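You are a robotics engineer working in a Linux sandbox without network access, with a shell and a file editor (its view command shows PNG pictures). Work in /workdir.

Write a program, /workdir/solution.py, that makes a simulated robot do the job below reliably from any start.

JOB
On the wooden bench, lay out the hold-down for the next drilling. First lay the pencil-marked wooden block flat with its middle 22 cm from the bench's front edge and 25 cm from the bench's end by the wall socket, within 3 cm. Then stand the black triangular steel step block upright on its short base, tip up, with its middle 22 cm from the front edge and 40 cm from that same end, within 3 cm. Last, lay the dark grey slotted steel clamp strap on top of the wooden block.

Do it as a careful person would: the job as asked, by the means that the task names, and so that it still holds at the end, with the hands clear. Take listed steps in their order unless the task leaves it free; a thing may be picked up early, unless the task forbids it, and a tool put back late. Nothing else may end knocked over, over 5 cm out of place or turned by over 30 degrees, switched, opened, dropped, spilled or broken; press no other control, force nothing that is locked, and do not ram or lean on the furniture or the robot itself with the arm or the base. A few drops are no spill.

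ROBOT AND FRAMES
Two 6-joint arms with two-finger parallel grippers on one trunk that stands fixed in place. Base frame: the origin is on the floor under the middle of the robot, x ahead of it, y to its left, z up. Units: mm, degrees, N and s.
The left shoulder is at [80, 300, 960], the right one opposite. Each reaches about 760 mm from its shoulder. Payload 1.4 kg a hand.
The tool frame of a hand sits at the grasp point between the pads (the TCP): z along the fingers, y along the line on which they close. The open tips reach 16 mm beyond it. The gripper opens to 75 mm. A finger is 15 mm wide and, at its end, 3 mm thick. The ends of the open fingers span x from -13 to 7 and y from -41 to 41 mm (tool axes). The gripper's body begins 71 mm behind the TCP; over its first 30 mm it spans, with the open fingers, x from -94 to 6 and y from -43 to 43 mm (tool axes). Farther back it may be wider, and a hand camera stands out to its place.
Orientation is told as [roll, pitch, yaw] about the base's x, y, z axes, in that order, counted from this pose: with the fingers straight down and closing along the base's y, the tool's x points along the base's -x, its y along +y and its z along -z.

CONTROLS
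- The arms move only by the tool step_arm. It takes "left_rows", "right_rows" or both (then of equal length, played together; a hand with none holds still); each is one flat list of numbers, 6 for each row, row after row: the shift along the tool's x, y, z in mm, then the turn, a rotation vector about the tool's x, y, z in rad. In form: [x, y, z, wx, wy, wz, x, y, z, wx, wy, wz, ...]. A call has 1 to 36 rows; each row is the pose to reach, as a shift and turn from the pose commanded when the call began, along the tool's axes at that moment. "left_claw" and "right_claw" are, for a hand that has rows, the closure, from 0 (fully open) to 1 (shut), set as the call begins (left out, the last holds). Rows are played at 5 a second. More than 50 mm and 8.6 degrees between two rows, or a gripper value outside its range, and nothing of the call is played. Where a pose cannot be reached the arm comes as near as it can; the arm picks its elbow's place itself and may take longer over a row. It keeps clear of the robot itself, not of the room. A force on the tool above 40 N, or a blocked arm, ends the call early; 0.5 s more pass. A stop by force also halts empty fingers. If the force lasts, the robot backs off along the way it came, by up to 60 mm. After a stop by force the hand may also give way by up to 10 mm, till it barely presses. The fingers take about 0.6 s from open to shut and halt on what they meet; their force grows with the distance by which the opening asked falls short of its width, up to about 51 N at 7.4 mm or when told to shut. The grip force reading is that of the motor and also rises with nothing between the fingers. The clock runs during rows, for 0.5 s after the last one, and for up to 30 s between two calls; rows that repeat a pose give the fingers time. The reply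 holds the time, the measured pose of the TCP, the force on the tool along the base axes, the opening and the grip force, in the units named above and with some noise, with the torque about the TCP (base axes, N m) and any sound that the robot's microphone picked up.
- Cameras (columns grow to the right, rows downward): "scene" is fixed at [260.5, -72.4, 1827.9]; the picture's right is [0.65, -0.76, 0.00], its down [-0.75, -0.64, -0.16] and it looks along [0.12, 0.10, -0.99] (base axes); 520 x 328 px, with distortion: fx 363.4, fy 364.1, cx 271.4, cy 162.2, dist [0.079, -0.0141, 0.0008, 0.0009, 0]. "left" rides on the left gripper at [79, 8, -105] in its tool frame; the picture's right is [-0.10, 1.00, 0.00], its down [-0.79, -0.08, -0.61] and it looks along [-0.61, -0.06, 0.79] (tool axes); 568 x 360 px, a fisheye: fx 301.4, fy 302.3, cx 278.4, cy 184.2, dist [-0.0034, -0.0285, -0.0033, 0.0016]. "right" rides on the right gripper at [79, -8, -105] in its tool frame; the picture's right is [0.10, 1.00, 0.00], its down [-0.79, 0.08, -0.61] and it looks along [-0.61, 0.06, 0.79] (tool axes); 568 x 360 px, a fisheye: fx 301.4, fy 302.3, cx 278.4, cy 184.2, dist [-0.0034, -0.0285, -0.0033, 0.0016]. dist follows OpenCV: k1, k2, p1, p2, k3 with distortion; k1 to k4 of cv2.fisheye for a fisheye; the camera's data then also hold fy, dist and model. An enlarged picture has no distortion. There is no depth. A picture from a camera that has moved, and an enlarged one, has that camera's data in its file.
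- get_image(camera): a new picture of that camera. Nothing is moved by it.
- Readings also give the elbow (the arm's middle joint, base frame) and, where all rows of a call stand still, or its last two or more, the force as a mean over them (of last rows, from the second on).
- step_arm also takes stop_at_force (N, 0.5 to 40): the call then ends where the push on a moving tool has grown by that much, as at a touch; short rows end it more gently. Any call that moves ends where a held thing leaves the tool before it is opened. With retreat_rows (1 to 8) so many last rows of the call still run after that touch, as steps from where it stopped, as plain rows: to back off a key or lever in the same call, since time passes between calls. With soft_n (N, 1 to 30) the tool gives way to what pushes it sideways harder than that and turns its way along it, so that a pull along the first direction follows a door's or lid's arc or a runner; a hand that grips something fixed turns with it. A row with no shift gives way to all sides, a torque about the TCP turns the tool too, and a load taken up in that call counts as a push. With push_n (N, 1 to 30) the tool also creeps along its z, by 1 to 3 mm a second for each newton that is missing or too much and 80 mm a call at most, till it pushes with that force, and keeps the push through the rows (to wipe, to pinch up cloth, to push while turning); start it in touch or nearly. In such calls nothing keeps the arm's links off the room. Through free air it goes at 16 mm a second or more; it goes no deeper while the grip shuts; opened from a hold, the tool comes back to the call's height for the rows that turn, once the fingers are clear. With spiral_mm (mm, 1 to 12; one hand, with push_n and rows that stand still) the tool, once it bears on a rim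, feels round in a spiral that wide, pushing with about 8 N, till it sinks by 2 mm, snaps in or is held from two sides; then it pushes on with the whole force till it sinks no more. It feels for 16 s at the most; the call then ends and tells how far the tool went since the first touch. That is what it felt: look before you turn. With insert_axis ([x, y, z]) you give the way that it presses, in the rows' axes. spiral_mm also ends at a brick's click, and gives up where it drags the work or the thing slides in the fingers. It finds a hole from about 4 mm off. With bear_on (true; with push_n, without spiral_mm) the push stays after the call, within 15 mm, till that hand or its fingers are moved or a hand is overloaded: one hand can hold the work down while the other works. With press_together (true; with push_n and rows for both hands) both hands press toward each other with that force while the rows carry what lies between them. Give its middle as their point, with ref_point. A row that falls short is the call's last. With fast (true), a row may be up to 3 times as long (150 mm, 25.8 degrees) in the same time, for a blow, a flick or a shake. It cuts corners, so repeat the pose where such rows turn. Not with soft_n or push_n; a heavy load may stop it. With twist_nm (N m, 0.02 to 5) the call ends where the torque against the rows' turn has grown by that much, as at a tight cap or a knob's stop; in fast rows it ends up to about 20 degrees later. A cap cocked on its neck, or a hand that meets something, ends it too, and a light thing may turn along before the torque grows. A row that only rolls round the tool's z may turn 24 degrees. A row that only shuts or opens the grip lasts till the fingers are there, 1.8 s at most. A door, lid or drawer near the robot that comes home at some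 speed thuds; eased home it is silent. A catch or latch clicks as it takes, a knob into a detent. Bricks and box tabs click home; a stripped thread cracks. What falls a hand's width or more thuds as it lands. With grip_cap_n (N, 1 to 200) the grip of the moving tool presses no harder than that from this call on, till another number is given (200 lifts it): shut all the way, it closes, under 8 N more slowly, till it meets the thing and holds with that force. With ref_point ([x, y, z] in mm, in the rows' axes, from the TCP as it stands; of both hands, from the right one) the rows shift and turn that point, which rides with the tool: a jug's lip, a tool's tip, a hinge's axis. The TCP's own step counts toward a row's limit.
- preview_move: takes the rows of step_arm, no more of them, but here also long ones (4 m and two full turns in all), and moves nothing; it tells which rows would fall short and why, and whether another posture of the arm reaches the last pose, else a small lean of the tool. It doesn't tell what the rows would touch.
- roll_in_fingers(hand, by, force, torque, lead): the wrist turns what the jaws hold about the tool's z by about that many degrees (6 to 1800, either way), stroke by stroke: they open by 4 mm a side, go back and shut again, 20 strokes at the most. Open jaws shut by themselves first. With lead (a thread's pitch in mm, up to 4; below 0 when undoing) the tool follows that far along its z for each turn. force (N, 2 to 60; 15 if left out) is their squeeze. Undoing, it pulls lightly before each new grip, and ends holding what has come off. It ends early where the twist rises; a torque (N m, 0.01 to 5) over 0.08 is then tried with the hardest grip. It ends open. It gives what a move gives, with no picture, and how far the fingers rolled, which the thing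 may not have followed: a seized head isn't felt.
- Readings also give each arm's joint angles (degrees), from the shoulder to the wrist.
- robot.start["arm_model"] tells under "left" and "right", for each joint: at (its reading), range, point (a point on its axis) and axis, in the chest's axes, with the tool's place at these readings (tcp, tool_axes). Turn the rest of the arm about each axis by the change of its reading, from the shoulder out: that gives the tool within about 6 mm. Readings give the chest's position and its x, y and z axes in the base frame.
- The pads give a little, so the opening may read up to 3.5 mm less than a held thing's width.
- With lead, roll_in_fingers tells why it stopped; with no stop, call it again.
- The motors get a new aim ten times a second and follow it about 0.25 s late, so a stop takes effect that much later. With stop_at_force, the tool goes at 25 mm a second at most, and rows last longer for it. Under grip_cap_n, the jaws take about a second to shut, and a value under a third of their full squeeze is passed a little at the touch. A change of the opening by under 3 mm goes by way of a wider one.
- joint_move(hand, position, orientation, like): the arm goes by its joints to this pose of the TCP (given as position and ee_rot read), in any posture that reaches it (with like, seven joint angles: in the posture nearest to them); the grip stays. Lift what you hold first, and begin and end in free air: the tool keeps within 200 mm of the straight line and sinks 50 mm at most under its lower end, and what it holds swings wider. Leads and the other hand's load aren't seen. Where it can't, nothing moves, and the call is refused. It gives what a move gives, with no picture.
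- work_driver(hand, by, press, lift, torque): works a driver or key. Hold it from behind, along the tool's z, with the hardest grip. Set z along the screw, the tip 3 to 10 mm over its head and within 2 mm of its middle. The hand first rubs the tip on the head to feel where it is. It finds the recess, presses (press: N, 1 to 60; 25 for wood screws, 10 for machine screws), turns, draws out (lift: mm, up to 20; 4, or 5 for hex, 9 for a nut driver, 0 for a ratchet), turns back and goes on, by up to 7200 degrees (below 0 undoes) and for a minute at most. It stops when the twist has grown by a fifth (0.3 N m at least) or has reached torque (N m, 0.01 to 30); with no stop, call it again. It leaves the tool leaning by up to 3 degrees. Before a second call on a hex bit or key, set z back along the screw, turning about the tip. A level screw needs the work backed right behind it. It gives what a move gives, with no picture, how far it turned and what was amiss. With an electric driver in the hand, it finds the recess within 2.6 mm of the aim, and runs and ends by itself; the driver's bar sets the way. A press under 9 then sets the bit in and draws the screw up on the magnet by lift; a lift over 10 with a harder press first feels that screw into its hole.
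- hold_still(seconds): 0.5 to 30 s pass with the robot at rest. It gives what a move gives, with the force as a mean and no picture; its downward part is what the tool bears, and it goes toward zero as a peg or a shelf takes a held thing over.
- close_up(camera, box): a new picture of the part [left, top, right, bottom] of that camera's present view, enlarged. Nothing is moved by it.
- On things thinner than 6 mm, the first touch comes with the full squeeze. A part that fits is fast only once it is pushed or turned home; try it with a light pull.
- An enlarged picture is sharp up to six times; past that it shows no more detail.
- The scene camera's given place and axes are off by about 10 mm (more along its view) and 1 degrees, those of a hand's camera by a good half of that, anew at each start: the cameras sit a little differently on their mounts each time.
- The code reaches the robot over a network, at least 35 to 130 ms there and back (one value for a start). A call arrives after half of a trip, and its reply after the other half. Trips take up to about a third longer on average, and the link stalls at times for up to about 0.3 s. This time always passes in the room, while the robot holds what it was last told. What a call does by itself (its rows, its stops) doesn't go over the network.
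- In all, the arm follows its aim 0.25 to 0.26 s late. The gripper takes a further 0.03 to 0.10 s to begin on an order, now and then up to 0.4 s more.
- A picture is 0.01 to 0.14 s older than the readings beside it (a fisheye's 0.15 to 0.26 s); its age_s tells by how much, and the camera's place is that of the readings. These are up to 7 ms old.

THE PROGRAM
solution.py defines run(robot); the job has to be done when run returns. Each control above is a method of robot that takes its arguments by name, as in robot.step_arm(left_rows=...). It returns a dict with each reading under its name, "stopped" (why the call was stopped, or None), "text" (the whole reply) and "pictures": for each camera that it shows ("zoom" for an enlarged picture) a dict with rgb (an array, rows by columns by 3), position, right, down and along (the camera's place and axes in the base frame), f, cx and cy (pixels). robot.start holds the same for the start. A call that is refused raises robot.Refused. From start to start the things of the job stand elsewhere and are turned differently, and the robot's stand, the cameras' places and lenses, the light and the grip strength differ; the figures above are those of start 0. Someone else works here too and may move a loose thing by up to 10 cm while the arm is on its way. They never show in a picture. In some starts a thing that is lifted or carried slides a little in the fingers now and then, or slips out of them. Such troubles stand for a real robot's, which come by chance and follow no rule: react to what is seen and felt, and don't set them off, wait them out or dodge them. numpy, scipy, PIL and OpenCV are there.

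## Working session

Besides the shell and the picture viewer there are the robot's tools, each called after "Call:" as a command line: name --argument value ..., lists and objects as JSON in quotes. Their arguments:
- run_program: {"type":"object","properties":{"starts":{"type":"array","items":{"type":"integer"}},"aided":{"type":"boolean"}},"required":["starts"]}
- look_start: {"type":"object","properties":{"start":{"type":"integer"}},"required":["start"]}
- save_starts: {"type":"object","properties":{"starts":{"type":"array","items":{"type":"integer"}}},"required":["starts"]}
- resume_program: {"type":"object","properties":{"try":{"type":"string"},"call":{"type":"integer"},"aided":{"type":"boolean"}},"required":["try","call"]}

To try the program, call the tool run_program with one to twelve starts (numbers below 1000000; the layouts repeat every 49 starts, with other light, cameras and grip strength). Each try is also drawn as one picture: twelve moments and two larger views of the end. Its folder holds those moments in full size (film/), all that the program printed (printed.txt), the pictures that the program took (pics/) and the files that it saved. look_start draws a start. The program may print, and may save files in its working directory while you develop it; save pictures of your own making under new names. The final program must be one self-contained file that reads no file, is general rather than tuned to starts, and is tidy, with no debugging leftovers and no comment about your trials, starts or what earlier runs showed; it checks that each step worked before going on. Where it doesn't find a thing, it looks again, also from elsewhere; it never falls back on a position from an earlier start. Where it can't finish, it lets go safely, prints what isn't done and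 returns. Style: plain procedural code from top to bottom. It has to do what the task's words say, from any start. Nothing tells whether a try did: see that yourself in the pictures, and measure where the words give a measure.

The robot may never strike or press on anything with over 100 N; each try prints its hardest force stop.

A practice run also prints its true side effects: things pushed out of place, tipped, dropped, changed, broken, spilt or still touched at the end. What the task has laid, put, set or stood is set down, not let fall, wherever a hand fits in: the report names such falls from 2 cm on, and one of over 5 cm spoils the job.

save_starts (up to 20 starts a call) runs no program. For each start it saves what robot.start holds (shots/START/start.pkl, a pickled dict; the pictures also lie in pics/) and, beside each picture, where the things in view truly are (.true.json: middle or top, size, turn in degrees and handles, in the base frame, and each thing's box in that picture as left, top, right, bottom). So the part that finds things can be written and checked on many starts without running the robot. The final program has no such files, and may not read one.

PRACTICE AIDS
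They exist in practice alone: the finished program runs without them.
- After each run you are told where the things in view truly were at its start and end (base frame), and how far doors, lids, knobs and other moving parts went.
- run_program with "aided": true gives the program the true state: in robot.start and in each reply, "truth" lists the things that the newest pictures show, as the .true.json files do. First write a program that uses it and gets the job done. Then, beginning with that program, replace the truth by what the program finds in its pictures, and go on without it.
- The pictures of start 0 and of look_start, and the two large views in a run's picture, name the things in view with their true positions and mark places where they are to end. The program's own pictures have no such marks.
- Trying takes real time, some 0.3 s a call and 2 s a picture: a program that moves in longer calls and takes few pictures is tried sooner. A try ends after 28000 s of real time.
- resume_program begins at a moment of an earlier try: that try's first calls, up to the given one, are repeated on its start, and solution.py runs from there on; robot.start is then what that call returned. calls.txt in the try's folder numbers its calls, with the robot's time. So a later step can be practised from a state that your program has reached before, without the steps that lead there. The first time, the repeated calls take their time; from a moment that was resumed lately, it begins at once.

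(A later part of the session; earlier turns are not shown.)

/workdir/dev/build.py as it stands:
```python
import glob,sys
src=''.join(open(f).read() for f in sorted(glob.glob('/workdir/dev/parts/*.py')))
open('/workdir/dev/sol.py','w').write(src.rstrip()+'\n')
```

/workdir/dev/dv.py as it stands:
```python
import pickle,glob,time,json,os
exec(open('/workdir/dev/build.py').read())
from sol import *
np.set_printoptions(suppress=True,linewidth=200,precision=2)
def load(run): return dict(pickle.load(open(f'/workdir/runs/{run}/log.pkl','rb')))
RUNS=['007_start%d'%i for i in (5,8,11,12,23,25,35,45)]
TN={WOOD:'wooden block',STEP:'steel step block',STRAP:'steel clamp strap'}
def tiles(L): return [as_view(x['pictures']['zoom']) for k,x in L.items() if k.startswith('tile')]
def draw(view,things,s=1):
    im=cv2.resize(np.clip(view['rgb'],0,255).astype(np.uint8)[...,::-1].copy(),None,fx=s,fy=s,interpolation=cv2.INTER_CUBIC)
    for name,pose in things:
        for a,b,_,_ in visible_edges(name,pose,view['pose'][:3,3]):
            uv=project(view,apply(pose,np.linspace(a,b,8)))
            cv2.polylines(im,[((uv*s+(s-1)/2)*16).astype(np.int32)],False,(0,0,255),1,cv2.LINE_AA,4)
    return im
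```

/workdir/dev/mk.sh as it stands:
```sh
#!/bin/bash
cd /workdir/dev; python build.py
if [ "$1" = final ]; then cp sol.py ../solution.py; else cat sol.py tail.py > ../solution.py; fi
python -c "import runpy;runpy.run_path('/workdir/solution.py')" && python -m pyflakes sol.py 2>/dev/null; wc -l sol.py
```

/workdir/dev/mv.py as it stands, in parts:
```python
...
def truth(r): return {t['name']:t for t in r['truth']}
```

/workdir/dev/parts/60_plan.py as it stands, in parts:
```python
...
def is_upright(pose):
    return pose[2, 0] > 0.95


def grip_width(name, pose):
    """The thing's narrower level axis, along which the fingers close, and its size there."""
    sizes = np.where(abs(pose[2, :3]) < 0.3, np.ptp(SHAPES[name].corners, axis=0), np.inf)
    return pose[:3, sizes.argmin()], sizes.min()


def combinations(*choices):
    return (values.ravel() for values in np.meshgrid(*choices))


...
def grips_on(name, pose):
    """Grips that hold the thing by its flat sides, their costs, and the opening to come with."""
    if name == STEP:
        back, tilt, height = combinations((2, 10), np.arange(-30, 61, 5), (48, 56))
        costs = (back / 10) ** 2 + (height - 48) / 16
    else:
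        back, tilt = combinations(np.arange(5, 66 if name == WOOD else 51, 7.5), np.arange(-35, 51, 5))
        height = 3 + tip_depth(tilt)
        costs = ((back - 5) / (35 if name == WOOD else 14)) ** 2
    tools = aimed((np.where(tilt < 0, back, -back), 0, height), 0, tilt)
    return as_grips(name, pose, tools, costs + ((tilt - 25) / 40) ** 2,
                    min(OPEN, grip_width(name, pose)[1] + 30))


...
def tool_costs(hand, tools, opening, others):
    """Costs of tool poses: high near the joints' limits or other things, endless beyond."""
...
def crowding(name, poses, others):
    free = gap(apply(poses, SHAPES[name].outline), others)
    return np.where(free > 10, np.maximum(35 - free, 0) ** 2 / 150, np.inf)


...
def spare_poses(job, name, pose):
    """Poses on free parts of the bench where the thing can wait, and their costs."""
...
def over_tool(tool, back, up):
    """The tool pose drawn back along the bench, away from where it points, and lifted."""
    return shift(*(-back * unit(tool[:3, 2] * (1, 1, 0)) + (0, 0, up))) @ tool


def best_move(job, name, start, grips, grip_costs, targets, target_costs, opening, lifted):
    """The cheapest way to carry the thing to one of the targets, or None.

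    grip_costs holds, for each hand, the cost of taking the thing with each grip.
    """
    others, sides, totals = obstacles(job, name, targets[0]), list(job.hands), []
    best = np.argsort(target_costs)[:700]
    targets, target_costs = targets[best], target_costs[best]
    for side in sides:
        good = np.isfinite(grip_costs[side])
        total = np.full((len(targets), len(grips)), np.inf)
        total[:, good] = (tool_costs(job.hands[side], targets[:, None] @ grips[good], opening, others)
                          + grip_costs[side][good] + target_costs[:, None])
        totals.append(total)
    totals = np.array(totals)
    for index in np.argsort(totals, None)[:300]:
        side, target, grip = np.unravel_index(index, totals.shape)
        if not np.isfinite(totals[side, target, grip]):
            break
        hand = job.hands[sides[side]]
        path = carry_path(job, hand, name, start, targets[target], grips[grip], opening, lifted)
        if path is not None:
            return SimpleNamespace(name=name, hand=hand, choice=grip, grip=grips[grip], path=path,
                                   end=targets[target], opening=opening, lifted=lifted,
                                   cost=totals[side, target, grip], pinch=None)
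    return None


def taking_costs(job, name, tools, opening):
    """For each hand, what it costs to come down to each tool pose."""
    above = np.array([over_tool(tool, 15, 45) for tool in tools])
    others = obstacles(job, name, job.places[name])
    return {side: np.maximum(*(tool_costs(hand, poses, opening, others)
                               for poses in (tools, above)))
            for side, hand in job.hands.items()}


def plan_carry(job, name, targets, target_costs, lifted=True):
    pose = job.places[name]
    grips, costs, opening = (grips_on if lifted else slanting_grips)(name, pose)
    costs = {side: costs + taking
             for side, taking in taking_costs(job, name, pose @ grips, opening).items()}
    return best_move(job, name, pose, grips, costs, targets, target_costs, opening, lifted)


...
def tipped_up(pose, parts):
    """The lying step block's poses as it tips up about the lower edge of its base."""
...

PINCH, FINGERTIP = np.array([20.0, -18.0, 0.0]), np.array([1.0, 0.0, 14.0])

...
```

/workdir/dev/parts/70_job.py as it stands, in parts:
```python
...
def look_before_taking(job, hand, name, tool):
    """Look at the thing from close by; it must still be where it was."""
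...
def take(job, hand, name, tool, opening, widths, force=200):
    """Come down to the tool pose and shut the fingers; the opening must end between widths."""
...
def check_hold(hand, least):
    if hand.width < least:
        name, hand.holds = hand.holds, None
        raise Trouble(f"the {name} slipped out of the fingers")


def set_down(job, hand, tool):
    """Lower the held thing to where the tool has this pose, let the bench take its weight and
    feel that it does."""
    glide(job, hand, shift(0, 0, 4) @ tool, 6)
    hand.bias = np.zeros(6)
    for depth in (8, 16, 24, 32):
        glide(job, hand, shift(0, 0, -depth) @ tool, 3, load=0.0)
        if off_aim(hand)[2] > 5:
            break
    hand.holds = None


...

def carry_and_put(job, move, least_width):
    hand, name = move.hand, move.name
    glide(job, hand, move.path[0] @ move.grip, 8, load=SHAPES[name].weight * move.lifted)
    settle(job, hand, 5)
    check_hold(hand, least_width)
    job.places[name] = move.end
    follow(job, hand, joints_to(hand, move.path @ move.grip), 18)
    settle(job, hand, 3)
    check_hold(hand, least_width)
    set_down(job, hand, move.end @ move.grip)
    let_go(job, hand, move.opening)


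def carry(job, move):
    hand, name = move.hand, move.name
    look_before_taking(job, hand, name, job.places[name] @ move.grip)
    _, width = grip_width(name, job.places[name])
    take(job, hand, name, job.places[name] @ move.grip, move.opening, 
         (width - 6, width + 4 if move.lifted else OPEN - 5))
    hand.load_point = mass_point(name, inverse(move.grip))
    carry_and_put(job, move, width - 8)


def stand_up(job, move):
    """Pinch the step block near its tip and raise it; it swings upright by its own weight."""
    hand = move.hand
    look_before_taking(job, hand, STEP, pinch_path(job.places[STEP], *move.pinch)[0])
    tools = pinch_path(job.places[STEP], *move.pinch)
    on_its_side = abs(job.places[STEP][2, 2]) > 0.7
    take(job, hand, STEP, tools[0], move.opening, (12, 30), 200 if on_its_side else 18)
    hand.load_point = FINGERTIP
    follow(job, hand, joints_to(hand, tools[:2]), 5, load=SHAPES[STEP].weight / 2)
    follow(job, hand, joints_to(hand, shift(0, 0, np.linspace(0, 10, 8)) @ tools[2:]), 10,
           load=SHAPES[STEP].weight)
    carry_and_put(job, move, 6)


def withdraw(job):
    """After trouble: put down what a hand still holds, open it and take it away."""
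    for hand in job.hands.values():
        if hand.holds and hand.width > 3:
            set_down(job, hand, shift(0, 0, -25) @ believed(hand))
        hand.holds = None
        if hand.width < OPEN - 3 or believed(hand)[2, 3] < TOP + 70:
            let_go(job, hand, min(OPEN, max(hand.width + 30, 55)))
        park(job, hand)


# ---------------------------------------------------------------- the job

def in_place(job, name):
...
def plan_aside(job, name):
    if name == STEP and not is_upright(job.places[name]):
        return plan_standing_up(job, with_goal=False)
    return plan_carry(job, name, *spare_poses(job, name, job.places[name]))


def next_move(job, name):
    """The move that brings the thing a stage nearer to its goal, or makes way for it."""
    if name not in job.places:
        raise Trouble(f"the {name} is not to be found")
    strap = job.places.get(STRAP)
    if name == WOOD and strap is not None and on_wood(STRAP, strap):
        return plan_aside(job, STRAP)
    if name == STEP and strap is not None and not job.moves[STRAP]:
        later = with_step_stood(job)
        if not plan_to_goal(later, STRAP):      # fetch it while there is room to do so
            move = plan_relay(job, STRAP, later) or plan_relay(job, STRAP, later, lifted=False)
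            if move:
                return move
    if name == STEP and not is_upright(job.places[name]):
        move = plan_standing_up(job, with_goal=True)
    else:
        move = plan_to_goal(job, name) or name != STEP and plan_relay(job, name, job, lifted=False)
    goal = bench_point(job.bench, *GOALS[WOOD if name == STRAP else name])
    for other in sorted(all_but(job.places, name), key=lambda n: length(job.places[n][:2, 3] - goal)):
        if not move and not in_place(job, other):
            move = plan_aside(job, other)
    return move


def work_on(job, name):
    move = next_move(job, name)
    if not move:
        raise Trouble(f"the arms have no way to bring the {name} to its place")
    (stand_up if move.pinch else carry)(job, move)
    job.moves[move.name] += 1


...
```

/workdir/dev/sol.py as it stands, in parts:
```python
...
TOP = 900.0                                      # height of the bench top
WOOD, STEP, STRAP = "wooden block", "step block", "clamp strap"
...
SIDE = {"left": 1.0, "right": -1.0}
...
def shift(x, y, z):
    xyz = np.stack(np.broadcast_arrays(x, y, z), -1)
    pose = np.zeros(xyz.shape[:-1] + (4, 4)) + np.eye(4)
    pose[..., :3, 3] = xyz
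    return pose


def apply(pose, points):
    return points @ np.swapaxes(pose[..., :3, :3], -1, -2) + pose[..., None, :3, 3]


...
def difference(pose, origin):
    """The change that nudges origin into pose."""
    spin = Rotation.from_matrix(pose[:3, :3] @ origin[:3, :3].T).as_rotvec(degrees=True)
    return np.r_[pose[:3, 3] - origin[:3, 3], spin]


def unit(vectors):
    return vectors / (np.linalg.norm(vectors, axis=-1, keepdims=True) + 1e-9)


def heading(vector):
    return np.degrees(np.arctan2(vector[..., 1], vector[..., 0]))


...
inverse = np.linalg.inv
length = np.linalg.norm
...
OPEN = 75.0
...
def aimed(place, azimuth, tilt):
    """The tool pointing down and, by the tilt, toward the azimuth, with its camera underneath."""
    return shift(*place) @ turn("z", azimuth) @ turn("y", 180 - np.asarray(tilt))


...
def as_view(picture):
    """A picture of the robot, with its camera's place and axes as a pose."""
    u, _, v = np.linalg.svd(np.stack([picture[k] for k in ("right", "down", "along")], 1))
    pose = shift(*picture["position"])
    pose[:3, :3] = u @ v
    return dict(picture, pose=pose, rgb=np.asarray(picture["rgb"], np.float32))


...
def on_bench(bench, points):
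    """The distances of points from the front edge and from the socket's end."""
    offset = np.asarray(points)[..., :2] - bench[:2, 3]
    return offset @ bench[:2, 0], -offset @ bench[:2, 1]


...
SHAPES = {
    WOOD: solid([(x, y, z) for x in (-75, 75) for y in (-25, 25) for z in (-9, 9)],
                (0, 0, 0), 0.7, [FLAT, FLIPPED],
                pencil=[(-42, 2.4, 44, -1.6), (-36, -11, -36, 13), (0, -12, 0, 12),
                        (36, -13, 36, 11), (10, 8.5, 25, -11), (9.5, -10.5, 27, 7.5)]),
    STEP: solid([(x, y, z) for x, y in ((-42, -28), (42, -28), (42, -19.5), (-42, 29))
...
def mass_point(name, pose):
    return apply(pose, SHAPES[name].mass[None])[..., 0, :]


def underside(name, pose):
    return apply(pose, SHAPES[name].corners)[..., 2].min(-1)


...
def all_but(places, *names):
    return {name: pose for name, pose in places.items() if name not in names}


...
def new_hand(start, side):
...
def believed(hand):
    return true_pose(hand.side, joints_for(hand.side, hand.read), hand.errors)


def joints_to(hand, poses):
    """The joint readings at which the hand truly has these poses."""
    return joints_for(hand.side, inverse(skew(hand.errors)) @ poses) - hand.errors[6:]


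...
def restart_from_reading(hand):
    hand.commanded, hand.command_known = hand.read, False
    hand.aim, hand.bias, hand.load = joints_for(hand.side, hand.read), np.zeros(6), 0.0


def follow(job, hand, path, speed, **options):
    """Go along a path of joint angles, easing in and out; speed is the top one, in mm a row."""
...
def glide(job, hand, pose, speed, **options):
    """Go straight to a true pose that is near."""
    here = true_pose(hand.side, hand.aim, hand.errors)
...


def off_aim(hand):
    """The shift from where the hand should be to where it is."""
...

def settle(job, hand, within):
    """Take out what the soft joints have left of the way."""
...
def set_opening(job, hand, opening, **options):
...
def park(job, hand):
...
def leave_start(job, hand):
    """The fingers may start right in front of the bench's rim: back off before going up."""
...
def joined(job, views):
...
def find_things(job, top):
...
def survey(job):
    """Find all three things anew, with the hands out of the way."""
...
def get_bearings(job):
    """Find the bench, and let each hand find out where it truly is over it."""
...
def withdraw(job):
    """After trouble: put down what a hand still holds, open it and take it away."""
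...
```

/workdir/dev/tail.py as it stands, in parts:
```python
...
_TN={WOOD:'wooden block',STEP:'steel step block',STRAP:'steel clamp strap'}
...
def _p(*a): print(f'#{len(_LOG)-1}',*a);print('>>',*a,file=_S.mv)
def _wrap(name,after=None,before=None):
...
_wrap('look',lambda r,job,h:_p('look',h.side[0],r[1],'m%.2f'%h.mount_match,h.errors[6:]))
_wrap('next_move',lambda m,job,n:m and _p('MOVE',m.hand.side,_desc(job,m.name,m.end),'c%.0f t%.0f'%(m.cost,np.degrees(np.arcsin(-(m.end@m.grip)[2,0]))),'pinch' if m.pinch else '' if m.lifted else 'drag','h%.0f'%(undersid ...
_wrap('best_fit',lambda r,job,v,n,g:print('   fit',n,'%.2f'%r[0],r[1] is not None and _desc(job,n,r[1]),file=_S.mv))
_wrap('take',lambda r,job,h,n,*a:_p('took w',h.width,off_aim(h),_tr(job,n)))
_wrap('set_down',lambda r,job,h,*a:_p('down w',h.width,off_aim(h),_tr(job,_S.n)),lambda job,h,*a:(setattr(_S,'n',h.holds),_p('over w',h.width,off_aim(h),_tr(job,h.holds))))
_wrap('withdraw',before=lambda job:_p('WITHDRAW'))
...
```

```bash
cd /workdir/runs/012_start0; grep -v "look\|took" out.txt | sed 's/PLACES strp.*| step/step/'
```

```text
#24 bench [388.6 304.8] -1.5 lift -22
#24 step 60,336 z0 y-178 r0
VARIANT (30, 15, 45, 45, 9, 200) t90/z0/w16.9 t75/z0/w16.6 t45/z0/w16.7 t21/z0/w16.6 t1/z0/w16.7 t12/z3/w14.0 t13/z0/w11.3 t77/z0/w8.8
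#58 step 75,341 z0 y163 r0
VARIANT (30, 15, 45, 20, 9, 200) t90/z0/w17.3 t72/z0/w16.9 t54/z3/w16.7 t53/z5/w16.7 t48/z0/w16.7 t48/z2/w16.7 t48/z0/w16.7 t87/z0/w16.7
#92 step 73,337 z0 y149 r0
TROUBLE (24, 15, 45, 45, 9, 200) the right hand did not get to its place
#93 WITHDRAW
#101 step 74,337 z0 y149 r0
VARIANT (30, 0, 45, 45, 9, 200) t90/z0/w16.7 t87/z12/w16.7 t87/z42/w16.7 t87/z51/w16.7 t88/z52/w16.7 t88/z77/w16.7 t87/z37/w16.7 t90/z0/w16.7
#136 step 73,337 z0 y150 r0
TROUBLE (30, 15, 35, 35, 9, 200) the right hand did not get to its place
#137 WITHDRAW
#145 step 73,337 z0 y150 r0
TROUBLE (30, 15, 45, 45, 9, 30) the right hand did not get to its place
#146 WITHDRAW
#154 step 72,337 z0 y150 r0
VARIANT (30, 0, 45, 45, 9, 25) t90/z0/w16.9 t76/z0/w16.7 t46/z0/w16.7 t19/z0/w16.7 t0/z0/w16.7 t14/z1/w14.2 t14/z0/w14.2 t84/z0/w11.5
#189 step 81,343 z0 y151 r0
TROUBLE (30, 15, 20, 20, 9, 200) the right hand did not get to its place
#190 WITHDRAW
#198 step 82,343 z0 y151 r0
```

```bash
cd /workdir/dev; python - <<'E'
import re
p='parts/60_plan.py';s=open(p).read()
i=s.index('PINCH, FINGERTIP = ')
s=s[:i]+'''PINCH, FINGERTIP = np.array([28.0, -19.7, 0.0]), np.array([1.0, 0.0, 14.0])
PINCH_OPENING = 55.0


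def pinches(pose):
    """Ways to pinch the lying step block near its tip and raise that till the block stands:
    rows of tool poses in the block's own frame, and their costs."""
    pinch = apply(pose, PINCH[None])[0]
    own = apply(inverse(pose), np.r_[pinch[:2], min(pinch[2], TOP + 9)][None])
    tips = apply(tipped_up(pose, np.linspace(0, 1, 10)), own)[:, 0]
    if abs(pose[2, 2]) > 0.7:       # a wedge to the fingers: it swivels only between their tips
        slant, tilt = combinations((4, 10, 16), (42, 45))
        pointing, costs = 180 - slant * np.sign(pose[2, 2]), abs(slant - 10) / 6 + (45 - tilt) / 3
    else:
        pointing, tilt = combinations((0, 180), np.arange(0, 46, 9))
        costs = ((tilt - 25) / 30) ** 2
    tools = aimed(tips.T, heading(pose[:3, 0]) + pointing[:, None], tilt[:, None])
    return inverse(pose) @ tools @ shift(*-FINGERTIP), costs


def standing_up_costs(job, hand, poses):
    """What each pinch costs this hand, for each pose that the lying block may be moved to."""
    pose, others = job.places[STEP], all_but(job.places, STEP)
    paths, costs = pinches(pose)
    tools = poses[:, None, None] @ paths[:, ::3]
    stood = poses @ inverse(pose) @ tipped_up(pose, [1.0])[0]
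    depth, along = on_bench(job.bench, stood[:, :3, 3])
    room = np.where((depth > 35) & (depth < 300) & (along > 35), crowding(STEP, stood, others), np.inf)
    return (costs + room[:, None] + tool_costs(hand, tools, PINCH_OPENING, others).max(2)
            + tool_costs(hand, over_tool(tools[:, :, 0], 15, 45), PINCH_OPENING, others))


def plan_standing_up(job):
    """Stand the step block up where it lies, or first take it to where that can be done."""
    pose, hands = job.places[STEP], list(job.hands.values())
    costs = np.array([standing_up_costs(job, hand, pose[None])[0] for hand in hands])
    if np.isfinite(costs.min()):
        side, choice = np.unravel_index(costs.argmin(), costs.shape)
        return SimpleNamespace(name=STEP, hand=hands[side], pinch=pinches(pose)[0][choice],
                               cost=costs.min())
    spares, costs = spare_poses(job, STEP, pose)
    costs += np.min([standing_up_costs(job, hand, spares).min(1) for hand in hands], axis=0)
    return plan_carry(job, STEP, spares, costs)


'''
s=s.replace('''    return shift(*(-back * unit(tool[:3, 2] * (1, 1, 0)) + (0, 0, up))) @ tool''','''    way = -back * unit(tool[..., :3, 2] * (1, 1, 0)) + (0, 0, up)
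    return shift(*np.moveaxis(way, -1, 0)) @ tool''')
s=s.replace('''    above = np.array([over_tool(tool, 15, 45) for tool in tools])
''','')
s=s.replace("for poses in (tools, above)))","for poses in (tools, over_tool(tools, 15, 45))))")
s=s.replace("SimpleNamespace(name=name, hand=hand, choice=grip, grip=grips[grip], path=path,","SimpleNamespace(name=name, hand=hand, grip=grips[grip], path=path,")
s=s.replace('''    if name == STEP:
        back, tilt, height = combinations''','''    if name == STEP and is_upright(pose):
        back, tilt, height = combinations''')
s=s.replace('''np.arange(5, 66 if name == WOOD else 51, 7.5)''','''np.arange(5, {WOOD: 66, STRAP: 51, STEP: 21}[name], 7.5)''')
open(p,'w').write(s)

p='parts/70_job.py';s=open(p).read()
a=s.index('def set_down');b=s.index('def carry_and_put')
s=s[:a]+'''def rest_on_bench(job, hand, tool):
    """Let the bench take the held thing's weight, and go down from the tool pose till it does."""
    hand.bias = np.zeros(6)
    for depth in range(8, 130, 8):
        glide(job, hand, shift(0, 0, -depth) @ tool, 4, load=0.0)
        if off_aim(hand)[2] > 5:
            break
    hand.holds = None


def let_go(job, hand, opening):
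    """Open, and draw the hand up and back."""
    set_opening(job, hand, opening, grip_cap_n=200)
    hand.load = 0.0
    tool = believed(hand)
    glide(job, hand, over_tool(tool, 10, 30), 10)
    restart_from_reading(hand)                   # in opening, the robot may have eased its aim
    glide(job, hand, over_tool(tool, 35, 70), 20, opening=OPEN)


'''+s[b:]
a=s.index('def carry_and_put');b=s.index('def withdraw')
s=s[:a]+'''def carry(job, move):
    hand, name = move.hand, move.name
    look_before_taking(job, hand, name, job.places[name] @ move.grip)
    _, width = grip_width(name, job.places[name])
    take(job, hand, name, job.places[name] @ move.grip, move.opening,
         (20 if name == STEP else width - 6, width + 4 if move.lifted else OPEN - 5))
    least_width = min(width, hand.width) - 8
    hand.load_point = mass_point(name, inverse(move.grip))
    glide(job, hand, move.path[0] @ move.grip, 8, load=SHAPES[name].weight * move.lifted)
    settle(job, hand, 5)
    check_hold(hand, least_width)
    job.places[name] = move.end
    follow(job, hand, joints_to(hand, move.path @ move.grip), 18)
    settle(job, hand, 3)
    check_hold(hand, least_width)
    glide(job, hand, shift(0, 0, 4) @ move.end @ move.grip, 6)
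    rest_on_bench(job, hand, move.end @ move.grip)
    let_go(job, hand, move.opening)


def stand_up(job, move):
    """Pinch the step block near its tip and raise that; its base stays on the bench."""
    hand = move.hand
    look_before_taking(job, hand, STEP, job.places[STEP] @ move.pinch[0])
    tools = job.places[STEP] @ move.pinch
    on_its_side = abs(job.places[STEP][2, 2]) > 0.7
    take(job, hand, STEP, tools[0], PINCH_OPENING, (12, 30), 25 if on_its_side else 15)
    hand.load_point = FINGERTIP
    follow(job, hand, joints_to(hand, tools[:3]), 5, load=2.5)
    job.places[STEP] = tipped_up(job.places[STEP], [1.0])[0]
    follow(job, hand, joints_to(hand, tools[3:]), 8, load=1.0)
    check_hold(hand, 7)
    rest_on_bench(job, hand, tools[-1])
    let_go(job, hand, PINCH_OPENING)


'''+s[b:]
s=s.replace("set_down(job, hand, shift(0, 0, -25) @ believed(hand))","rest_on_bench(job, hand, believed(hand))")
s=s.replace('''    if name == STEP and not is_upright(job.places[name]):
        return plan_standing_up(job, with_goal=False)
''','')
s=s.replace("plan_standing_up(job, with_goal=True)","plan_standing_up(job)")
s=s.replace("(stand_up if move.pinch else carry)(job, move)","(carry if move.pinch is None else stand_up)(job, move)")
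open(p,'w').write(s)
s=open('tail.py').read()
s=s.replace("""_wrap('next_move',lambda m,job,n:m and _p(""","""_wrap('next_move',lambda m,job,n:m and (_p('PINCH',m.hand.side,'c%.1f'%m.cost,'%.0fs'%_S.dt) if m.pinch is not None else _p(""").replace("""'pinch' if m.pinch else '' if m.lifted else 'drag','h%.0f'%(underside(m.name,m.path[0])-TOP),'%.0fs'%_S.dt))""","""'' if m.lifted else 'drag','h%.0f'%(underside(m.name,m.path[0])-TOP),'%.0fs'%_S.dt)))""")
s=s.replace("_wrap('set_down'","_wrap('rest_on_bench'")
open('tail.py','w').write(s)
E
./mk.sh; cat t_plan.py
```

```text
1459 sol.py
from dv import *
import sys
def mkjob(i):
    s=pickle.load(open(f'../shots/{i}/start.pkl','rb'))
    T={t['name']:t for t in json.load(open(f'../shots/{i}/pics/000_scene.true.json'))['things']}
    top=T['side bench top'];B=shift(*top['top'])@turn('z',top['yaw']+90)@shift(-323,750,0)
    yaw={WOOD:T[TN[WOOD]]['yaw'],STEP:top['yaw']+90-176,STRAP:T[TN[STRAP]]['yaw']+90}
    return SimpleNamespace(hands={h:new_hand(s,h) for h in SIDE},bench=B,moves=dict.fromkeys(SHAPES,0),free_radius=np.full(MAP_SHAPE,99.),
        places={n:resting(n,FLAT,*T[TN[n]]['centre'][:2],yaw[n]) for n in SHAPES})
import sol
def fake(job,m):
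    t=m.end@m.grip;g=mass_point(m.name,inverse(m.grip))
    print(f"{m.name[:2]}{'^' if m.pinch else '' if m.lifted else '~%.0f'%(wrapped(2*heading(m.grip[:3,1])+180)/2)}:{m.hand.side[0]} c{m.cost:.0f} t{np.degrees(np.arcsin(-t[2,0])):.0f} d{length((t[:3,3]-mass_point(m.name,m.end))[:2]):.0f} @%.0f,%.0f"%on_bench(job.bench,m.end[:3,3]),end=' ')
    if m.name==STRAP: print('a%.0f'%(wrapped(2*(heading(m.end[:3,0])-heading(job.places[WOOD][:3,0])))/2),end=' ')
    print('|',end=' ')
    job.places[m.name]=m.end
sol.carry=sol.stand_up=fake
def sim(job):
    t=time.time()
    for k in range(8):
        if not not_done(job): break
        try: work_on(job,not_done(job)[0])
        except Trouble as e: p=job.places[STRAP];d=p[:2,3]-shoulder('right')[:2];print('FAIL',not_done(job)[0],p[:2,3],'r%.0f az%.0f'%(length(d),wrapped(2*(heading(p[:3,0])-heading(d)))/2),np.round(on_bench(job.bench,p[:3,3])),end=' ');break
    print('%.0fs'%(time.time()-t),flush=True)
if __name__=='__main__':
  for i in (map(int,sys.argv[1:]) if sys.argv[1:] else range(49)):
    print(i,end=' ');sim(mkjob(i))
```

Call:
run_program --starts '[0]' --aided true

```text
start 0: the program ran to its end; ended at 630 s after 371 calls; force stops 0; side effects: none; picture: runs/013_start0/film.png
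truly, at the start (base frame, mm): wooden block middle [464.0, 173.0, 909.0], turned 0.0 degrees; side bench top top [693.0, -450.0, 900.0], turned -90.0 degrees; steel step block middle [428.0, -37.0, 913.0], turned -176.0 degrees; steel clamp strap middle [415.0, -151.0, 910.0], turned -118.0 degrees; left side bench drawer middle [566.0, -121.0, 778.0], slid to 0.0 (shut 0.0, open 415.0); microfibre cloth middle [570.0, -508.0, 903.0], its own corners [[451.0, -642.0, 903.0], [694.0, -629.0, 904.0], [684.0, -383.0, 903.0], [440.0, -395.0, 904.0]], 100% lying open; spare cap screw middle [468.0, -690.0, 916.0], turned 0.0 degrees
truly, at the end (base frame, mm): wooden block middle [587.0, 48.0, 909.0], turned 6.0 degrees; side bench top top [693.0, -450.0, 900.0], turned -90.0 degrees; steel step block middle [565.0, -144.0, 913.0], turned -108.0 degrees; steel clamp strap middle [415.0, -151.0, 910.0], turned -118.0 degrees; spare cap screw middle [468.0, -690.0, 916.0], turned 0.0 degrees
truly, parts that move: left side bench drawer slides from 0 (shut) to 415 (open) mm: 0 at the start, 0 to 0 on the way, 0 at the end; pack two catch turns from 0 (shut) to 9 (open) degrees: -0 at the start, -0 to -0 on the way, -0 at the end; g clamp screw turns from 5000 (shut) to 0 (open) degrees: -0 at the start, -0 to -0 on the way, -0 at the end; g clamp pad slides from -25 (shut) to 42 (open) mm: -0 at the start, -0 to -0 on the way, -0 at the end
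```

```bash
cd /workdir/runs/013_start0; cat out.txt
```

```text
#19 look l True m0.97 [-0.1 -0.4 -0.4 -1.8 -0.7  1. ]
#23 look r True m0.95 [-0.1 -0.2 -0.3 -2.5 -0.   1.3]
#24 bench [388.5 303.8] -1.5 lift -22
#24 PLACES strp 46,449 z0 y-30 r0 | wood 96,125 z0 y-1 r0 | step 60,335 z0 y-178 r0
#24 MOVE left wood 220,250 z0 y5 r0 c1 t40  h20 0s
#27 look l True m0.97 [-0.1 -0.3 -0.3 -2.1 -0.6  0.9]
#32 took w 49.3 [ 1.2  0.9 -0.5] T[464.0, 173.0, 909.0] y0.0 t0 [900.0, 919.0]
#36 over w 49.3 [-0.2  0.5  0.8] T[586.0, 48.0, 911.0] y6.0 t0 [901.0, 921.0]
#38 down w 49.3 [ 0.8  0.  10.3] T[587.0, 48.0, 910.0] y6.0 t0 [900.0, 919.0]
#49 PLACES strp 46,448 z0 y-30 r0 | wood 219,250 z0 y5 r0 | step 60,335 z0 y-178 r0
#49 PINCH left c0.9 0s
#52 look l True m0.97 [-0.3 -0.1 -0.3 -1.7 -0.9  0.4]
#57 took w 17.6 [-1.   0.9 -1.8] T[428.0, -37.0, 913.0] y-132.0 t90 [900.0, 925.0]
#60 over w 16.7 [-12.7   3.3 -13.6] T[487.0, -36.0, 938.0] y171.0 t48 [900.0, 976.0]
#70 down w 16.7 [-1.7 -2.8 10.8] T[505.0, -42.0, 913.0] y-60.0 t90 [900.0, 925.0]
#81 PLACES strp 46,449 z0 y-30 r0 | wood 219,250 z0 y5 r0 | step 137,340 z0 y172 r0
#81 PINCH left c0.5 0s
#84 look l True m0.97 [-0.3 -0.1 -0.2 -2.  -0.9  0.4]
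#89 took w 17.8 [-0.1  0.4 -0.6] T[505.0, -43.0, 913.0] y-96.0 t90 [900.0, 925.0]
#92 over w 16.7 [-13.2   4.8 -16.8] T[561.0, -54.0, 936.0] y161.0 t53 [900.0, 972.0]
#97 down w 16.9 [-2.2 -1.9  6.2] T[574.0, -61.0, 932.0] y162.0 t59 [900.0, 965.0]
#108 PLACES strp 46,448 z0 y-30 r0 | wood 219,250 z0 y5 r0 | step 216,359 z0 y152 r0
#108 MOVE left step 80,360 z0 y152 r0 c5 t45  h20 1s
#112 look l True m0.97 [-0.3  0.2 -0.5 -2.1 -1.1  0.3]
#121 took w 37.4 [1.3 1.4 0. ] T[584.0, -64.0, 913.0] y40.0 t90 [900.0, 925.0]
#126 over w 35.1 [-1.7  0.7  2.2] T[444.0, -62.0, 919.0] y-13.0 t92 [905.0, 933.0]
#128 down w 35.1 [-2.9  2.2  6.2] T[443.0, -61.0, 913.0] y34.0 t90 [900.0, 926.0]
#139 PLACES strp 46,448 z0 y-30 r0 | wood 219,250 z0 y5 r0 | step 75,359 z0 y153 r0
#139 PINCH left c0.0 0s
#142 look l True m0.97 [-0.3 -0.1 -0.3 -2.  -0.8  0.4]
#147 took w 17.8 [0.7 1.4 0.8] T[443.0, -62.0, 913.0] y-115.0 t90 [900.0, 925.0]
#150 over w 16.9 [-13.    8.7 -21. ] T[491.0, -90.0, 933.0] y143.0 t58 [900.0, 966.0]
#159 down w 16.9 [-3.   2.1  5.6] T[506.0, -100.0, 913.0] y-90.0 t90 [900.0, 925.0]
#171 PLACES strp 46,448 z0 y-30 r0 | wood 219,250 z0 y5 r0 | step 137,397 z0 y142 r0
#171 MOVE right step 80,360 z0 y157 r0 c1 t40  h20 1s
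#174 look r True m0.95 [-0.9  0.  -0.3 -2.3  0.9 -0.1]
#180 took w 45.2 [ 0.  -1.7 -1.7] T[507.0, -98.0, 913.0] y25.0 t90 [900.0, 925.0]
#185 over w 45.2 [-0.6  1.7 -0.2] T[448.0, -59.0, 918.0] y19.0 t91 [904.0, 931.0]
#187 down w 45.2 [-2.4 -0.   5.8] T[446.0, -59.0, 913.0] y38.0 t90 [900.0, 925.0]
#198 PLACES strp 46,448 z0 y-30 r0 | wood 219,250 z0 y5 r0 | step 78,357 z0 y159 r0
#198 PINCH left c0.0 0s
#201 look l True m0.97 [-0.3 -0.1 -0.2 -2.2 -0.8  0.5]
#206 took w 18.0 [-0.3 -0.5 -1.4] T[446.0, -60.0, 913.0] y-142.0 t90 [900.0, 925.0]
#209 over w 16.9 [-13.6   6.6 -20. ] T[499.0, -84.0, 935.0] y149.0 t55 [900.0, 969.0]
#219 down w 16.9 [-1.2 -1.3 10.3] T[515.0, -94.0, 913.0] y-120.0 t90 [900.0, 925.0]
#231 PLACES strp 46,448 z0 y-30 r0 | wood 219,250 z0 y5 r0 | step 146,391 z0 y149 r0
#231 MOVE right step 120,400 z0 y164 r0 c0 t40  h20 1s
#234 look r True m0.95 [-0.8  0.1 -0.3 -2.2  0.9  0.1]
#239 took w 42.8 [-0.3 -1.1 -0.4] T[516.0, -93.0, 913.0] y180.0 t90 [900.0, 926.0]
#245 over w 42.8 [ 0.2 -0.3  5. ] T[488.0, -100.0, 922.0] y52.0 t90 [909.0, 935.0]
#247 down w 42.8 [-0.5 -0.9  6.3] T[488.0, -101.0, 913.0] y60.0 t90 [900.0, 925.0]
#258 PLACES strp 46,448 z0 y-30 r0 | wood 219,250 z0 y5 r0 | step 119,398 z0 y166 r0
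#258 PINCH right c0.0 0s
#261 look r True m0.95 [-0.9  0.  -0.3 -2.1  0.9  0. ]
#266 took w 19.4 [ 0.   0.6 -1. ] T[488.0, -101.0, 913.0] y77.0 t90 [900.0, 925.0]
#269 over w 16.7 [-11.4   1.7 -11.1] T[545.0, -118.0, 940.0] y160.0 t43 [900.0, 979.0]
#273 down w 16.9 [-2.7  2.7  9. ] T[555.0, -117.0, 938.0] y159.0 t46 [900.0, 977.0]
#284 PLACES strp 46,449 z0 y-30 r0 | wood 219,250 z0 y5 r0 | step 179,409 z0 y152 r0
#284 MOVE right step 200,440 z0 y-118 r0 c1 t40  h20 1s
#287 look r True m0.95 [-0.8  0.  -0.3 -2.3  0.8 -0. ]
#293 took w 42.8 [-1.  -1.7 -1.8] T[548.0, -111.0, 913.0] y-117.0 t90 [900.0, 925.0]
#298 over w 42.8 [-0.5 -1.3  0.1] T[566.0, -142.0, 919.0] y154.0 t90 [906.0, 932.0]
#301 down w 42.8 [-1.4 -0.6 12.1] T[566.0, -142.0, 913.0] y122.0 t90 [900.0, 925.0]
#313 PLACES strp 46,449 z0 y-30 r0 | wood 219,250 z0 y5 r0 | step 197,440 z0 y-118 r0
#313 PINCH right c0.0 0s
#316 look r True m0.95 [-1.2  0.3 -0.7 -1.5  1.5 -0.3]
#322 took w 19.4 [ 1.   0.7 -0.1] T[566.0, -142.0, 913.0] y-171.0 t90 [900.0, 925.0]
#325 over w 19.4 [ -5.9  -8.9 -10.9] T[593.0, -90.0, 940.0] y-127.0 t41 [900.0, 980.0]
#330 down w 19.4 [ 0.3 -4.3  5.4] T[600.0, -84.0, 933.0] y-126.0 t58 [900.0, 966.0]
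#341 PLACES strp 46,449 z0 y-30 r0 | wood 219,250 z0 y5 r0 | step 225,372 z0 y-126 r0
#341 MOVE right step 200,440 z0 y-111 r0 c1 t45  h20 1s
#345 look r True m0.95 [-1.   0.2 -0.5 -1.9  1.1 -0.3]
#351 took w 45.4 [2.5 0.1 0.8] T[593.0, -73.0, 913.0] y-33.0 t90 [900.0, 926.0]
#357 over w 45.4 [0.2 0.1 2.5] T[564.0, -143.0, 919.0] y177.0 t90 [906.0, 932.0]
#359 down w 45.4 [-0.  -0.7  6.7] T[565.0, -144.0, 913.0] y136.0 t90 [900.0, 925.0]
#371 PLACES strp 46,448 z0 y-30 r0 | wood 219,250 z0 y5 r0 | step 195,441 z0 y-109 r0
Not done: ['step block', 'clamp strap']
```

```bash
cd /workdir/dev; cat > exp1.py <<'E'

def ppath(pose, px, slant, tilt, tilt2, zt):
    y=-28+(8.5+(42-px)*48.5/84)/2
    pinch = apply(pose, np.array([[px,y,0.]]))[0]
    own = apply(inverse(pose), np.r_[pinch[:2], TOP+zt][None])
    tips = apply(tipped_up(pose, np.linspace(0, 1, 10)), own)[:, 0]
    d=apply(pose,np.array([[0,0,0],[-np.cos(np.radians(slant)),np.sin(np.radians(slant)),0.]]))
    tl=np.interp(np.arange(10),[0,1,3,9],[tilt,tilt,tilt2,tilt2]) if np.isscalar(tilt2) else np.interp(np.arange(10),[0,1,3,9],[tilt,tilt,*tilt2])
    return aimed(tips.T, heading(d[1]-d[0]), tl) @ shift(*-FINGERTIP)
def _run(robot):
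    job = SimpleNamespace(
        robot=robot, hands={side: new_hand(robot.start, side) for side in SIDE},
        scene=as_view(robot.start["pictures"]["scene"]), scene_lift=0.0,
        bench=None, grain=None, free_radius=None, places={}, moves=dict.fromkeys(SHAPES, 0))
    for hand in job.hands.values():
        leave_start(job, hand)
    get_bearings(job)
    hand=job.hands['right'];home=job.places[STEP]
    def T():
        _S.truth.pop(_TN[STEP],0);robot.get_image(camera=hand.side);t=_S.truth.get(_TN[STEP])
        return f"t{t['tilt']}/z{t['foot_top_z'][0]-900:.0f}/w{hand.width}/o{off_aim(hand)[2]:.0f}" if t else '?'
    for v in VARIANTS:
        try:
            px,slant,tilt,tilt2,zt,force,load=v
            if job.places[STEP][2,0]>0.5: print('stands');break
            d=difference(job.places[STEP],home)
            if abs(d[5])>12 or length(d[:2])>60:
                carry(job,plan_carry(job,STEP,(shift(20,0,0)@home)[None],np.zeros(1)));survey(job)
            look_before_taking(job,hand,STEP,ppath(job.places[STEP],*v[:5])[0])
            tools=ppath(job.places[STEP],*v[:5])
            take(job,hand,STEP,tools[0],55,(5,35),force)
            hand.load_point=FINGERTIP;out=[T()]
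            follow(job, hand, joints_to(hand, tools[:3]), 5, load=2.6)
            follow(job, hand, joints_to(hand, tools[3:]), 8, load=load);out.append(T())
            glide(job,hand,shift(0,0,12)@tools[-1],6,load=5.3);out.append(T())
            glide(job,hand,tools[-1],6,load=2);out.append(T())
            follow(job, hand, joints_to(hand, tools[::-1]), 8, load=1);out.append(T())
            print('VARIANT',v,' '.join(out))
            rest_on_bench(job,hand,tools[0])
            let_go(job,hand,55)
        except Trouble as e:
            print('TROUBLE',v,e);withdraw(job)
        park(job,hand);find_things(job,joined(job,[as_view(robot.close_up(camera='scene',box=[190,90,400,222])['pictures']['zoom'])]))
        if len(job.places)<3: survey(job)
VARIANTS=[(28,0,45,45,9,15,2.5),(28,0,45,45,9,10,2.5),(28,0,45,45,9,10,1),(28,0,45,45,9,7,2.5),(28,0,45,(62,40),9,25,2.5),(28,0,45,(62,40),9,14,2.5),(22,0,45,45,9,10,2.5),(28,0,25,25,9,10,2.5),(28,10,45,45,9,12,2.5),(28,-6,45,45,9,12,2.5)]
E
cat sol.py tail.py exp1.py > ../solution.py
```

```text
(no output)
```

Call:
run_program --starts '[0]' --aided true

```text
start 0: the program ran to its end; ended at 95 s after 43 calls; force stops 0; side effects: none; picture: runs/014_start0/film.png
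truly, at the start (base frame, mm): wooden block middle [464.0, 173.0, 909.0], turned 0.0 degrees; side bench top top [693.0, -450.0, 900.0], turned -90.0 degrees; steel step block middle [428.0, -37.0, 913.0], turned -176.0 degrees; steel clamp strap middle [415.0, -151.0, 910.0], turned -118.0 degrees; left side bench drawer middle [566.0, -121.0, 778.0], slid to 0.0 (shut 0.0, open 415.0); microfibre cloth middle [570.0, -508.0, 903.0], its own corners [[451.0, -642.0, 903.0], [694.0, -629.0, 904.0], [684.0, -383.0, 903.0], [440.0, -395.0, 904.0]], 100% lying open; spare cap screw middle [468.0, -690.0, 916.0], turned 0.0 degrees
truly, at the end (base frame, mm): wooden block middle [464.0, 173.0, 909.0], turned 0.0 degrees; side bench top top [693.0, -450.0, 900.0], turned -90.0 degrees; steel step block middle [481.0, -31.0, 942.0], turned -173.0 degrees; steel clamp strap middle [415.0, -151.0, 910.0], turned -118.0 degrees; spare cap screw middle [468.0, -690.0, 916.0], turned 0.0 degrees
truly, parts that move: left side bench drawer slides from 0 (shut) to 415 (open) mm: 0 at the start, 0 to 0 on the way, 0 at the end; pack two catch turns from 0 (shut) to 9 (open) degrees: -0 at the start, -0 to -0 on the way, -0 at the end; g clamp screw turns from 5000 (shut) to 0 (open) degrees: -0 at the start, -0 to -0 on the way, -0 at the end
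```

```bash
cd /workdir/runs/014_start0; grep -v "look\|took\|over w\|down w" out.txt | sed 's/PLACES strp.*| step/step/'
```

```text
#24 bench [388.6 303.9] -1.5 lift -22
#24 step 60,335 z0 y-178 r0
TROUBLE (28, 0, 45, 45, 9, 15, 2.5) stopped in row 5 (right hand): the held thing left the tool; the commanded pose is now the measured one
#37 WITHDRAW
stands
```

```bash
cd /workdir/runs/014_start0; tail -14 mv.txt; cd ../../dev; python - <<'E'
from dv import *
L=pickle.load(open(f'/workdir/runs/014_start0/log.pkl','rb'))
ims=[r['pictures']['right']['rgb'] for n,k,r in L[25:] if n=='get_image' and k['camera']=='right']
for i,(n,k,r) in enumerate(L):
    if i>30 and n=='get_image': print(i,[(t['centre'],t['tilt'],t['foot_top_z']) for t in r['truth'] if 'step' in t['name']])
    if i>30 and n=='step_arm': print(i,r['right_grip_width'],r['right_grasp_force'])
cv2.imwrite('/tmp/a.png',np.hstack(ims[:3])[...,::-1])
E
```

```text
   #35 80s r n18 [481.8  -8.7 988.6] off [1.2 1.7 7.8] dq [ 0.2 -0.5 -0.5 -0.1 -0.5 -0.1] w 16.9 L2.5 
   #37 82s r n5 [ 488.2   -4.5 1007.6] off [ 7.8  6.3 14.3] dq [ 0.  -0.8 -0.4 -2.6 -0.1 -0.2] w 0.0 L5.3 stopped in row 5 (right hand): the held thing left the tool; the commanded pose is now the measured one
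>> WITHDRAW
   #38 83s r n5 [ 487.8   -4.9 1007.2] off [-0.4 -0.4 -0.4] dq [-0.   0.1 -0.1  0.3  0.1 -0.1] w 54.7 L0.0 
   #39 85s r n6 [ 477.5   -6.7 1031.4] off [-0.5 -1.1 -5.7] dq [-0.2  0.3  0.4  0.   0.5 -0.4] w 54.7 L0.0 
   #40 87s r n6 [ 452.3   -7.9 1081.5] off [-0.5 -0.   4.3] dq [ 0.3 -0.5  0.  -0.2 -0.7  0.4] w 74.9 L0.0 
   #41 94s r n32 [ 131.5 -475.4 1015.4] off [-5.3  4.9 -3.3] dq [-1.9 -0.7  1.3  0.3  1.5 -1.1] w 74.9 L0.0 
   JM  [140.0, -480.2, 1018.4] [ 141.3 -482.7 1020. ]
   fit clamp strap 0.97 strp 46,448 z0 y-30 r0
   fit wooden block 0.72 wood 95,126 z0 y-2 r0
   fit step block 0.39 step 89,316 z0 y157 r0
   fit step block 0.49 step 24,446 z0 y-180 r0
   fit step block 0.49 step 152,343 z0 y-17 r1
   fit step block 0.92 step 113,330 z0 y7 r2
31 19.4 13.2
32 [([429.0, -36.0, 913.0], 90, [900.0, 925.0])]
33 [([429.0, -36.0, 913.0], 90, [900.0, 925.0])]
34 19.4 12.8
35 16.9 14.0
36 [([481.0, -30.0, 943.0], 6, [900.0, 986.0])]
37 0.0 0.1
38 54.7 0.0
39 54.7 0.0
40 74.9 0.1
41 74.9 0.1
```

View /tmp/a.png

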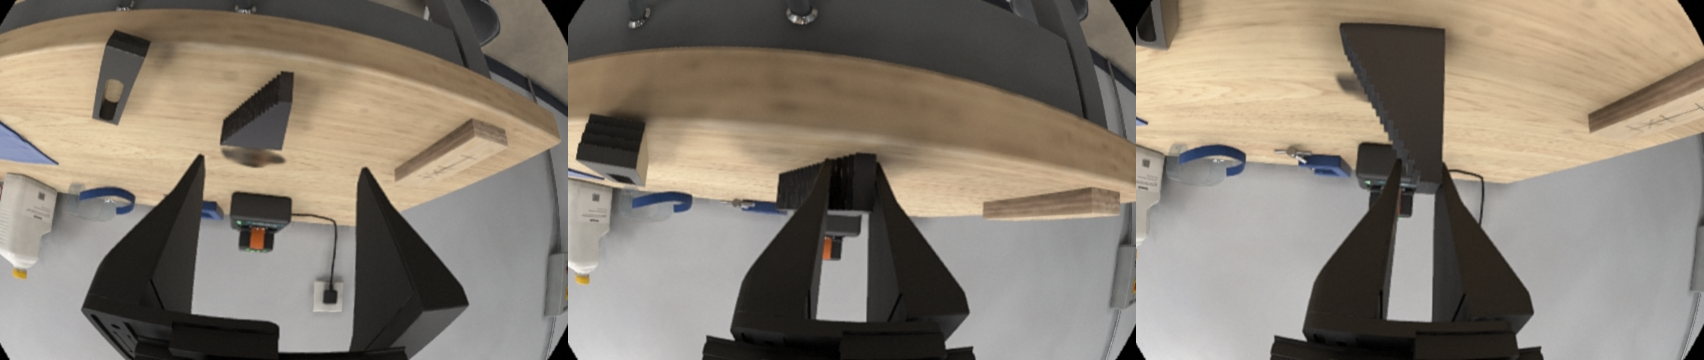

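```bash
cd /workdir/dev; python - <<'E'
s=open('exp1.py').read()
s=s.replace("""            glide(job,hand,shift(0,0,12)@tools[-1],6,load=5.3);out.append(T())
            glide(job,hand,tools[-1],6,load=2);out.append(T())
            follow(job, hand, joints_to(hand, tools[::-1]), 8, load=1);out.append(T())
""","""            glide(job,hand,tools[-1],6,load=0);out.append(T())
            follow(job, hand, joints_to(hand, tools[::-1]), 8, load=0);out.append(T())
""")
s=s[:s.index('VARIANTS=[')]+"VARIANTS=[(28,0,45,45,9,15,1),(25,0,45,45,9,20,2.5),(25,0,45,45,9,12,2.5),(25,0,45,(62,40),9,25,2),(25,0,45,(62,40),9,15,1.5),(25,0,45,45,9,15,2.5),(25,8,45,45,9,15,2.5),(25,-4,45,45,9,15,2.5),(25,0,25,25,9,15,2.5),(25,0,45,45,9,9,1.5)]\n"
open('exp1.py','w').write(s)
E
cat sol.py tail.py exp1.py > ../solution.py
```

```text
(no output)
```

Call:
run_program --starts '[0]' --aided true

```text
start 0: the program ran to its end; ended at 599 s after 312 calls; force stops 0; side effects: none; picture: runs/015_start0/film.png
truly, at the start (base frame, mm): wooden block middle [464.0, 173.0, 909.0], turned 0.0 degrees; side bench top top [693.0, -450.0, 900.0], turned -90.0 degrees; steel step block middle [428.0, -37.0, 913.0], turned -176.0 degrees; steel clamp strap middle [415.0, -151.0, 910.0], turned -118.0 degrees; left side bench drawer middle [566.0, -121.0, 778.0], slid to 0.0 (shut 0.0, open 415.0); microfibre cloth middle [570.0, -508.0, 903.0], its own corners [[451.0, -642.0, 903.0], [694.0, -629.0, 904.0], [684.0, -383.0, 903.0], [440.0, -395.0, 904.0]], 100% lying open; spare cap screw middle [468.0, -690.0, 916.0], turned 0.0 degrees
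truly, at the end (base frame, mm): wooden block middle [464.0, 173.0, 909.0], turned 0.0 degrees; side bench top top [693.0, -450.0, 900.0], turned -90.0 degrees; steel step block middle [470.0, -30.0, 913.0], turned -168.0 degrees; steel clamp strap middle [415.0, -151.0, 910.0], turned -118.0 degrees; spare cap screw middle [468.0, -690.0, 916.0], turned 0.0 degrees
truly, parts that move: left side bench drawer slides from 0 (shut) to 415 (open) mm: 0 at the start, 0 to 0 on the way, 0 at the end; pack two catch turns from 0 (shut) to 9 (open) degrees: -0 at the start, -0 to -0 on the way, -0 at the end; g clamp screw turns from 5000 (shut) to 0 (open) degrees: -0 at the start, -0 to -0 on the way, -0 at the end; g clamp pad slides from -25 (shut) to 42 (open) mm: -0 at the start, -0 to -0 on the way, -0 at the end
```

```bash
cd /workdir/runs/015_start0; grep -v "look\|took\|over w\|down w" out.txt | sed 's/PLACES strp.*| step/step/'
```

```text
#24 bench [388.7 304.9] -1.5 lift -22
#24 step 61,336 z0 y-178 r0
VARIANT (28, 0, 45, 45, 9, 15, 1) t90/z0/w19.6/o-2 t4/z0/w19.4/o4 t4/z0/w19.4/o4 t86/z0/w16.9/o-2
VARIANT (25, 0, 45, 45, 9, 20, 2.5) t90/z0/w19.6/o-1 t21/z0/w19.4/o1 t20/z0/w19.4/o1 t90/z0/w16.9/o2
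VARIANT (25, 0, 45, 45, 9, 12, 2.5) t90/z0/w19.6/o-2 t0/z0/w19.4/o3 t0/z0/w19.4/o3 t82/z0/w19.4/o-2
VARIANT (25, 0, 45, (62, 40), 9, 25, 2) t90/z0/w22.0/o-1 t5/z0/w19.4/o5 t5/z0/w19.4/o4 t90/z0/w19.4/o2
VARIANT (25, 0, 45, (62, 40), 9, 15, 1.5) t90/z0/w19.6/o0 t5/z0/w19.4/o4 t4/z0/w19.4/o4 t90/z0/w19.4/o5
VARIANT (25, 0, 45, 45, 9, 15, 2.5) t90/z0/w19.6/o-2 t5/z0/w19.4/o3 t5/z0/w19.4/o3 t85/z0/w19.4/o-2
VARIANT (25, 8, 45, 45, 9, 15, 2.5) t90/z0/w20.2/o-1 t5/z0/w19.4/o3 t5/z0/w19.4/o3 t34/z0/w20.2/o42
TROUBLE (25, 8, 45, 45, 9, 15, 2.5) stopped in row 5 (right hand): the held thing left the tool; the commanded pose is now the measured one
#196 WITHDRAW
#232 step 80,332 z0 y-177 r0
VARIANT (25, -4, 45, 45, 9, 15, 2.5) t90/z0/w19.6/o-2 t14/z0/w19.4/o2 t12/z0/w19.4/o2 t90/z0/w19.4/o1
TROUBLE (25, 0, 25, 25, 9, 15, 2.5) stopped in row 8 (right hand): the held thing left the tool; the commanded pose is now the measured one
#273 WITHDRAW
VARIANT (25, 0, 45, 45, 9, 9, 1.5) t90/z0/w19.6/o-2 t10/z0/w19.4/o2 t8/z0/w19.4/o2 t90/z0/w19.4/o-2
```

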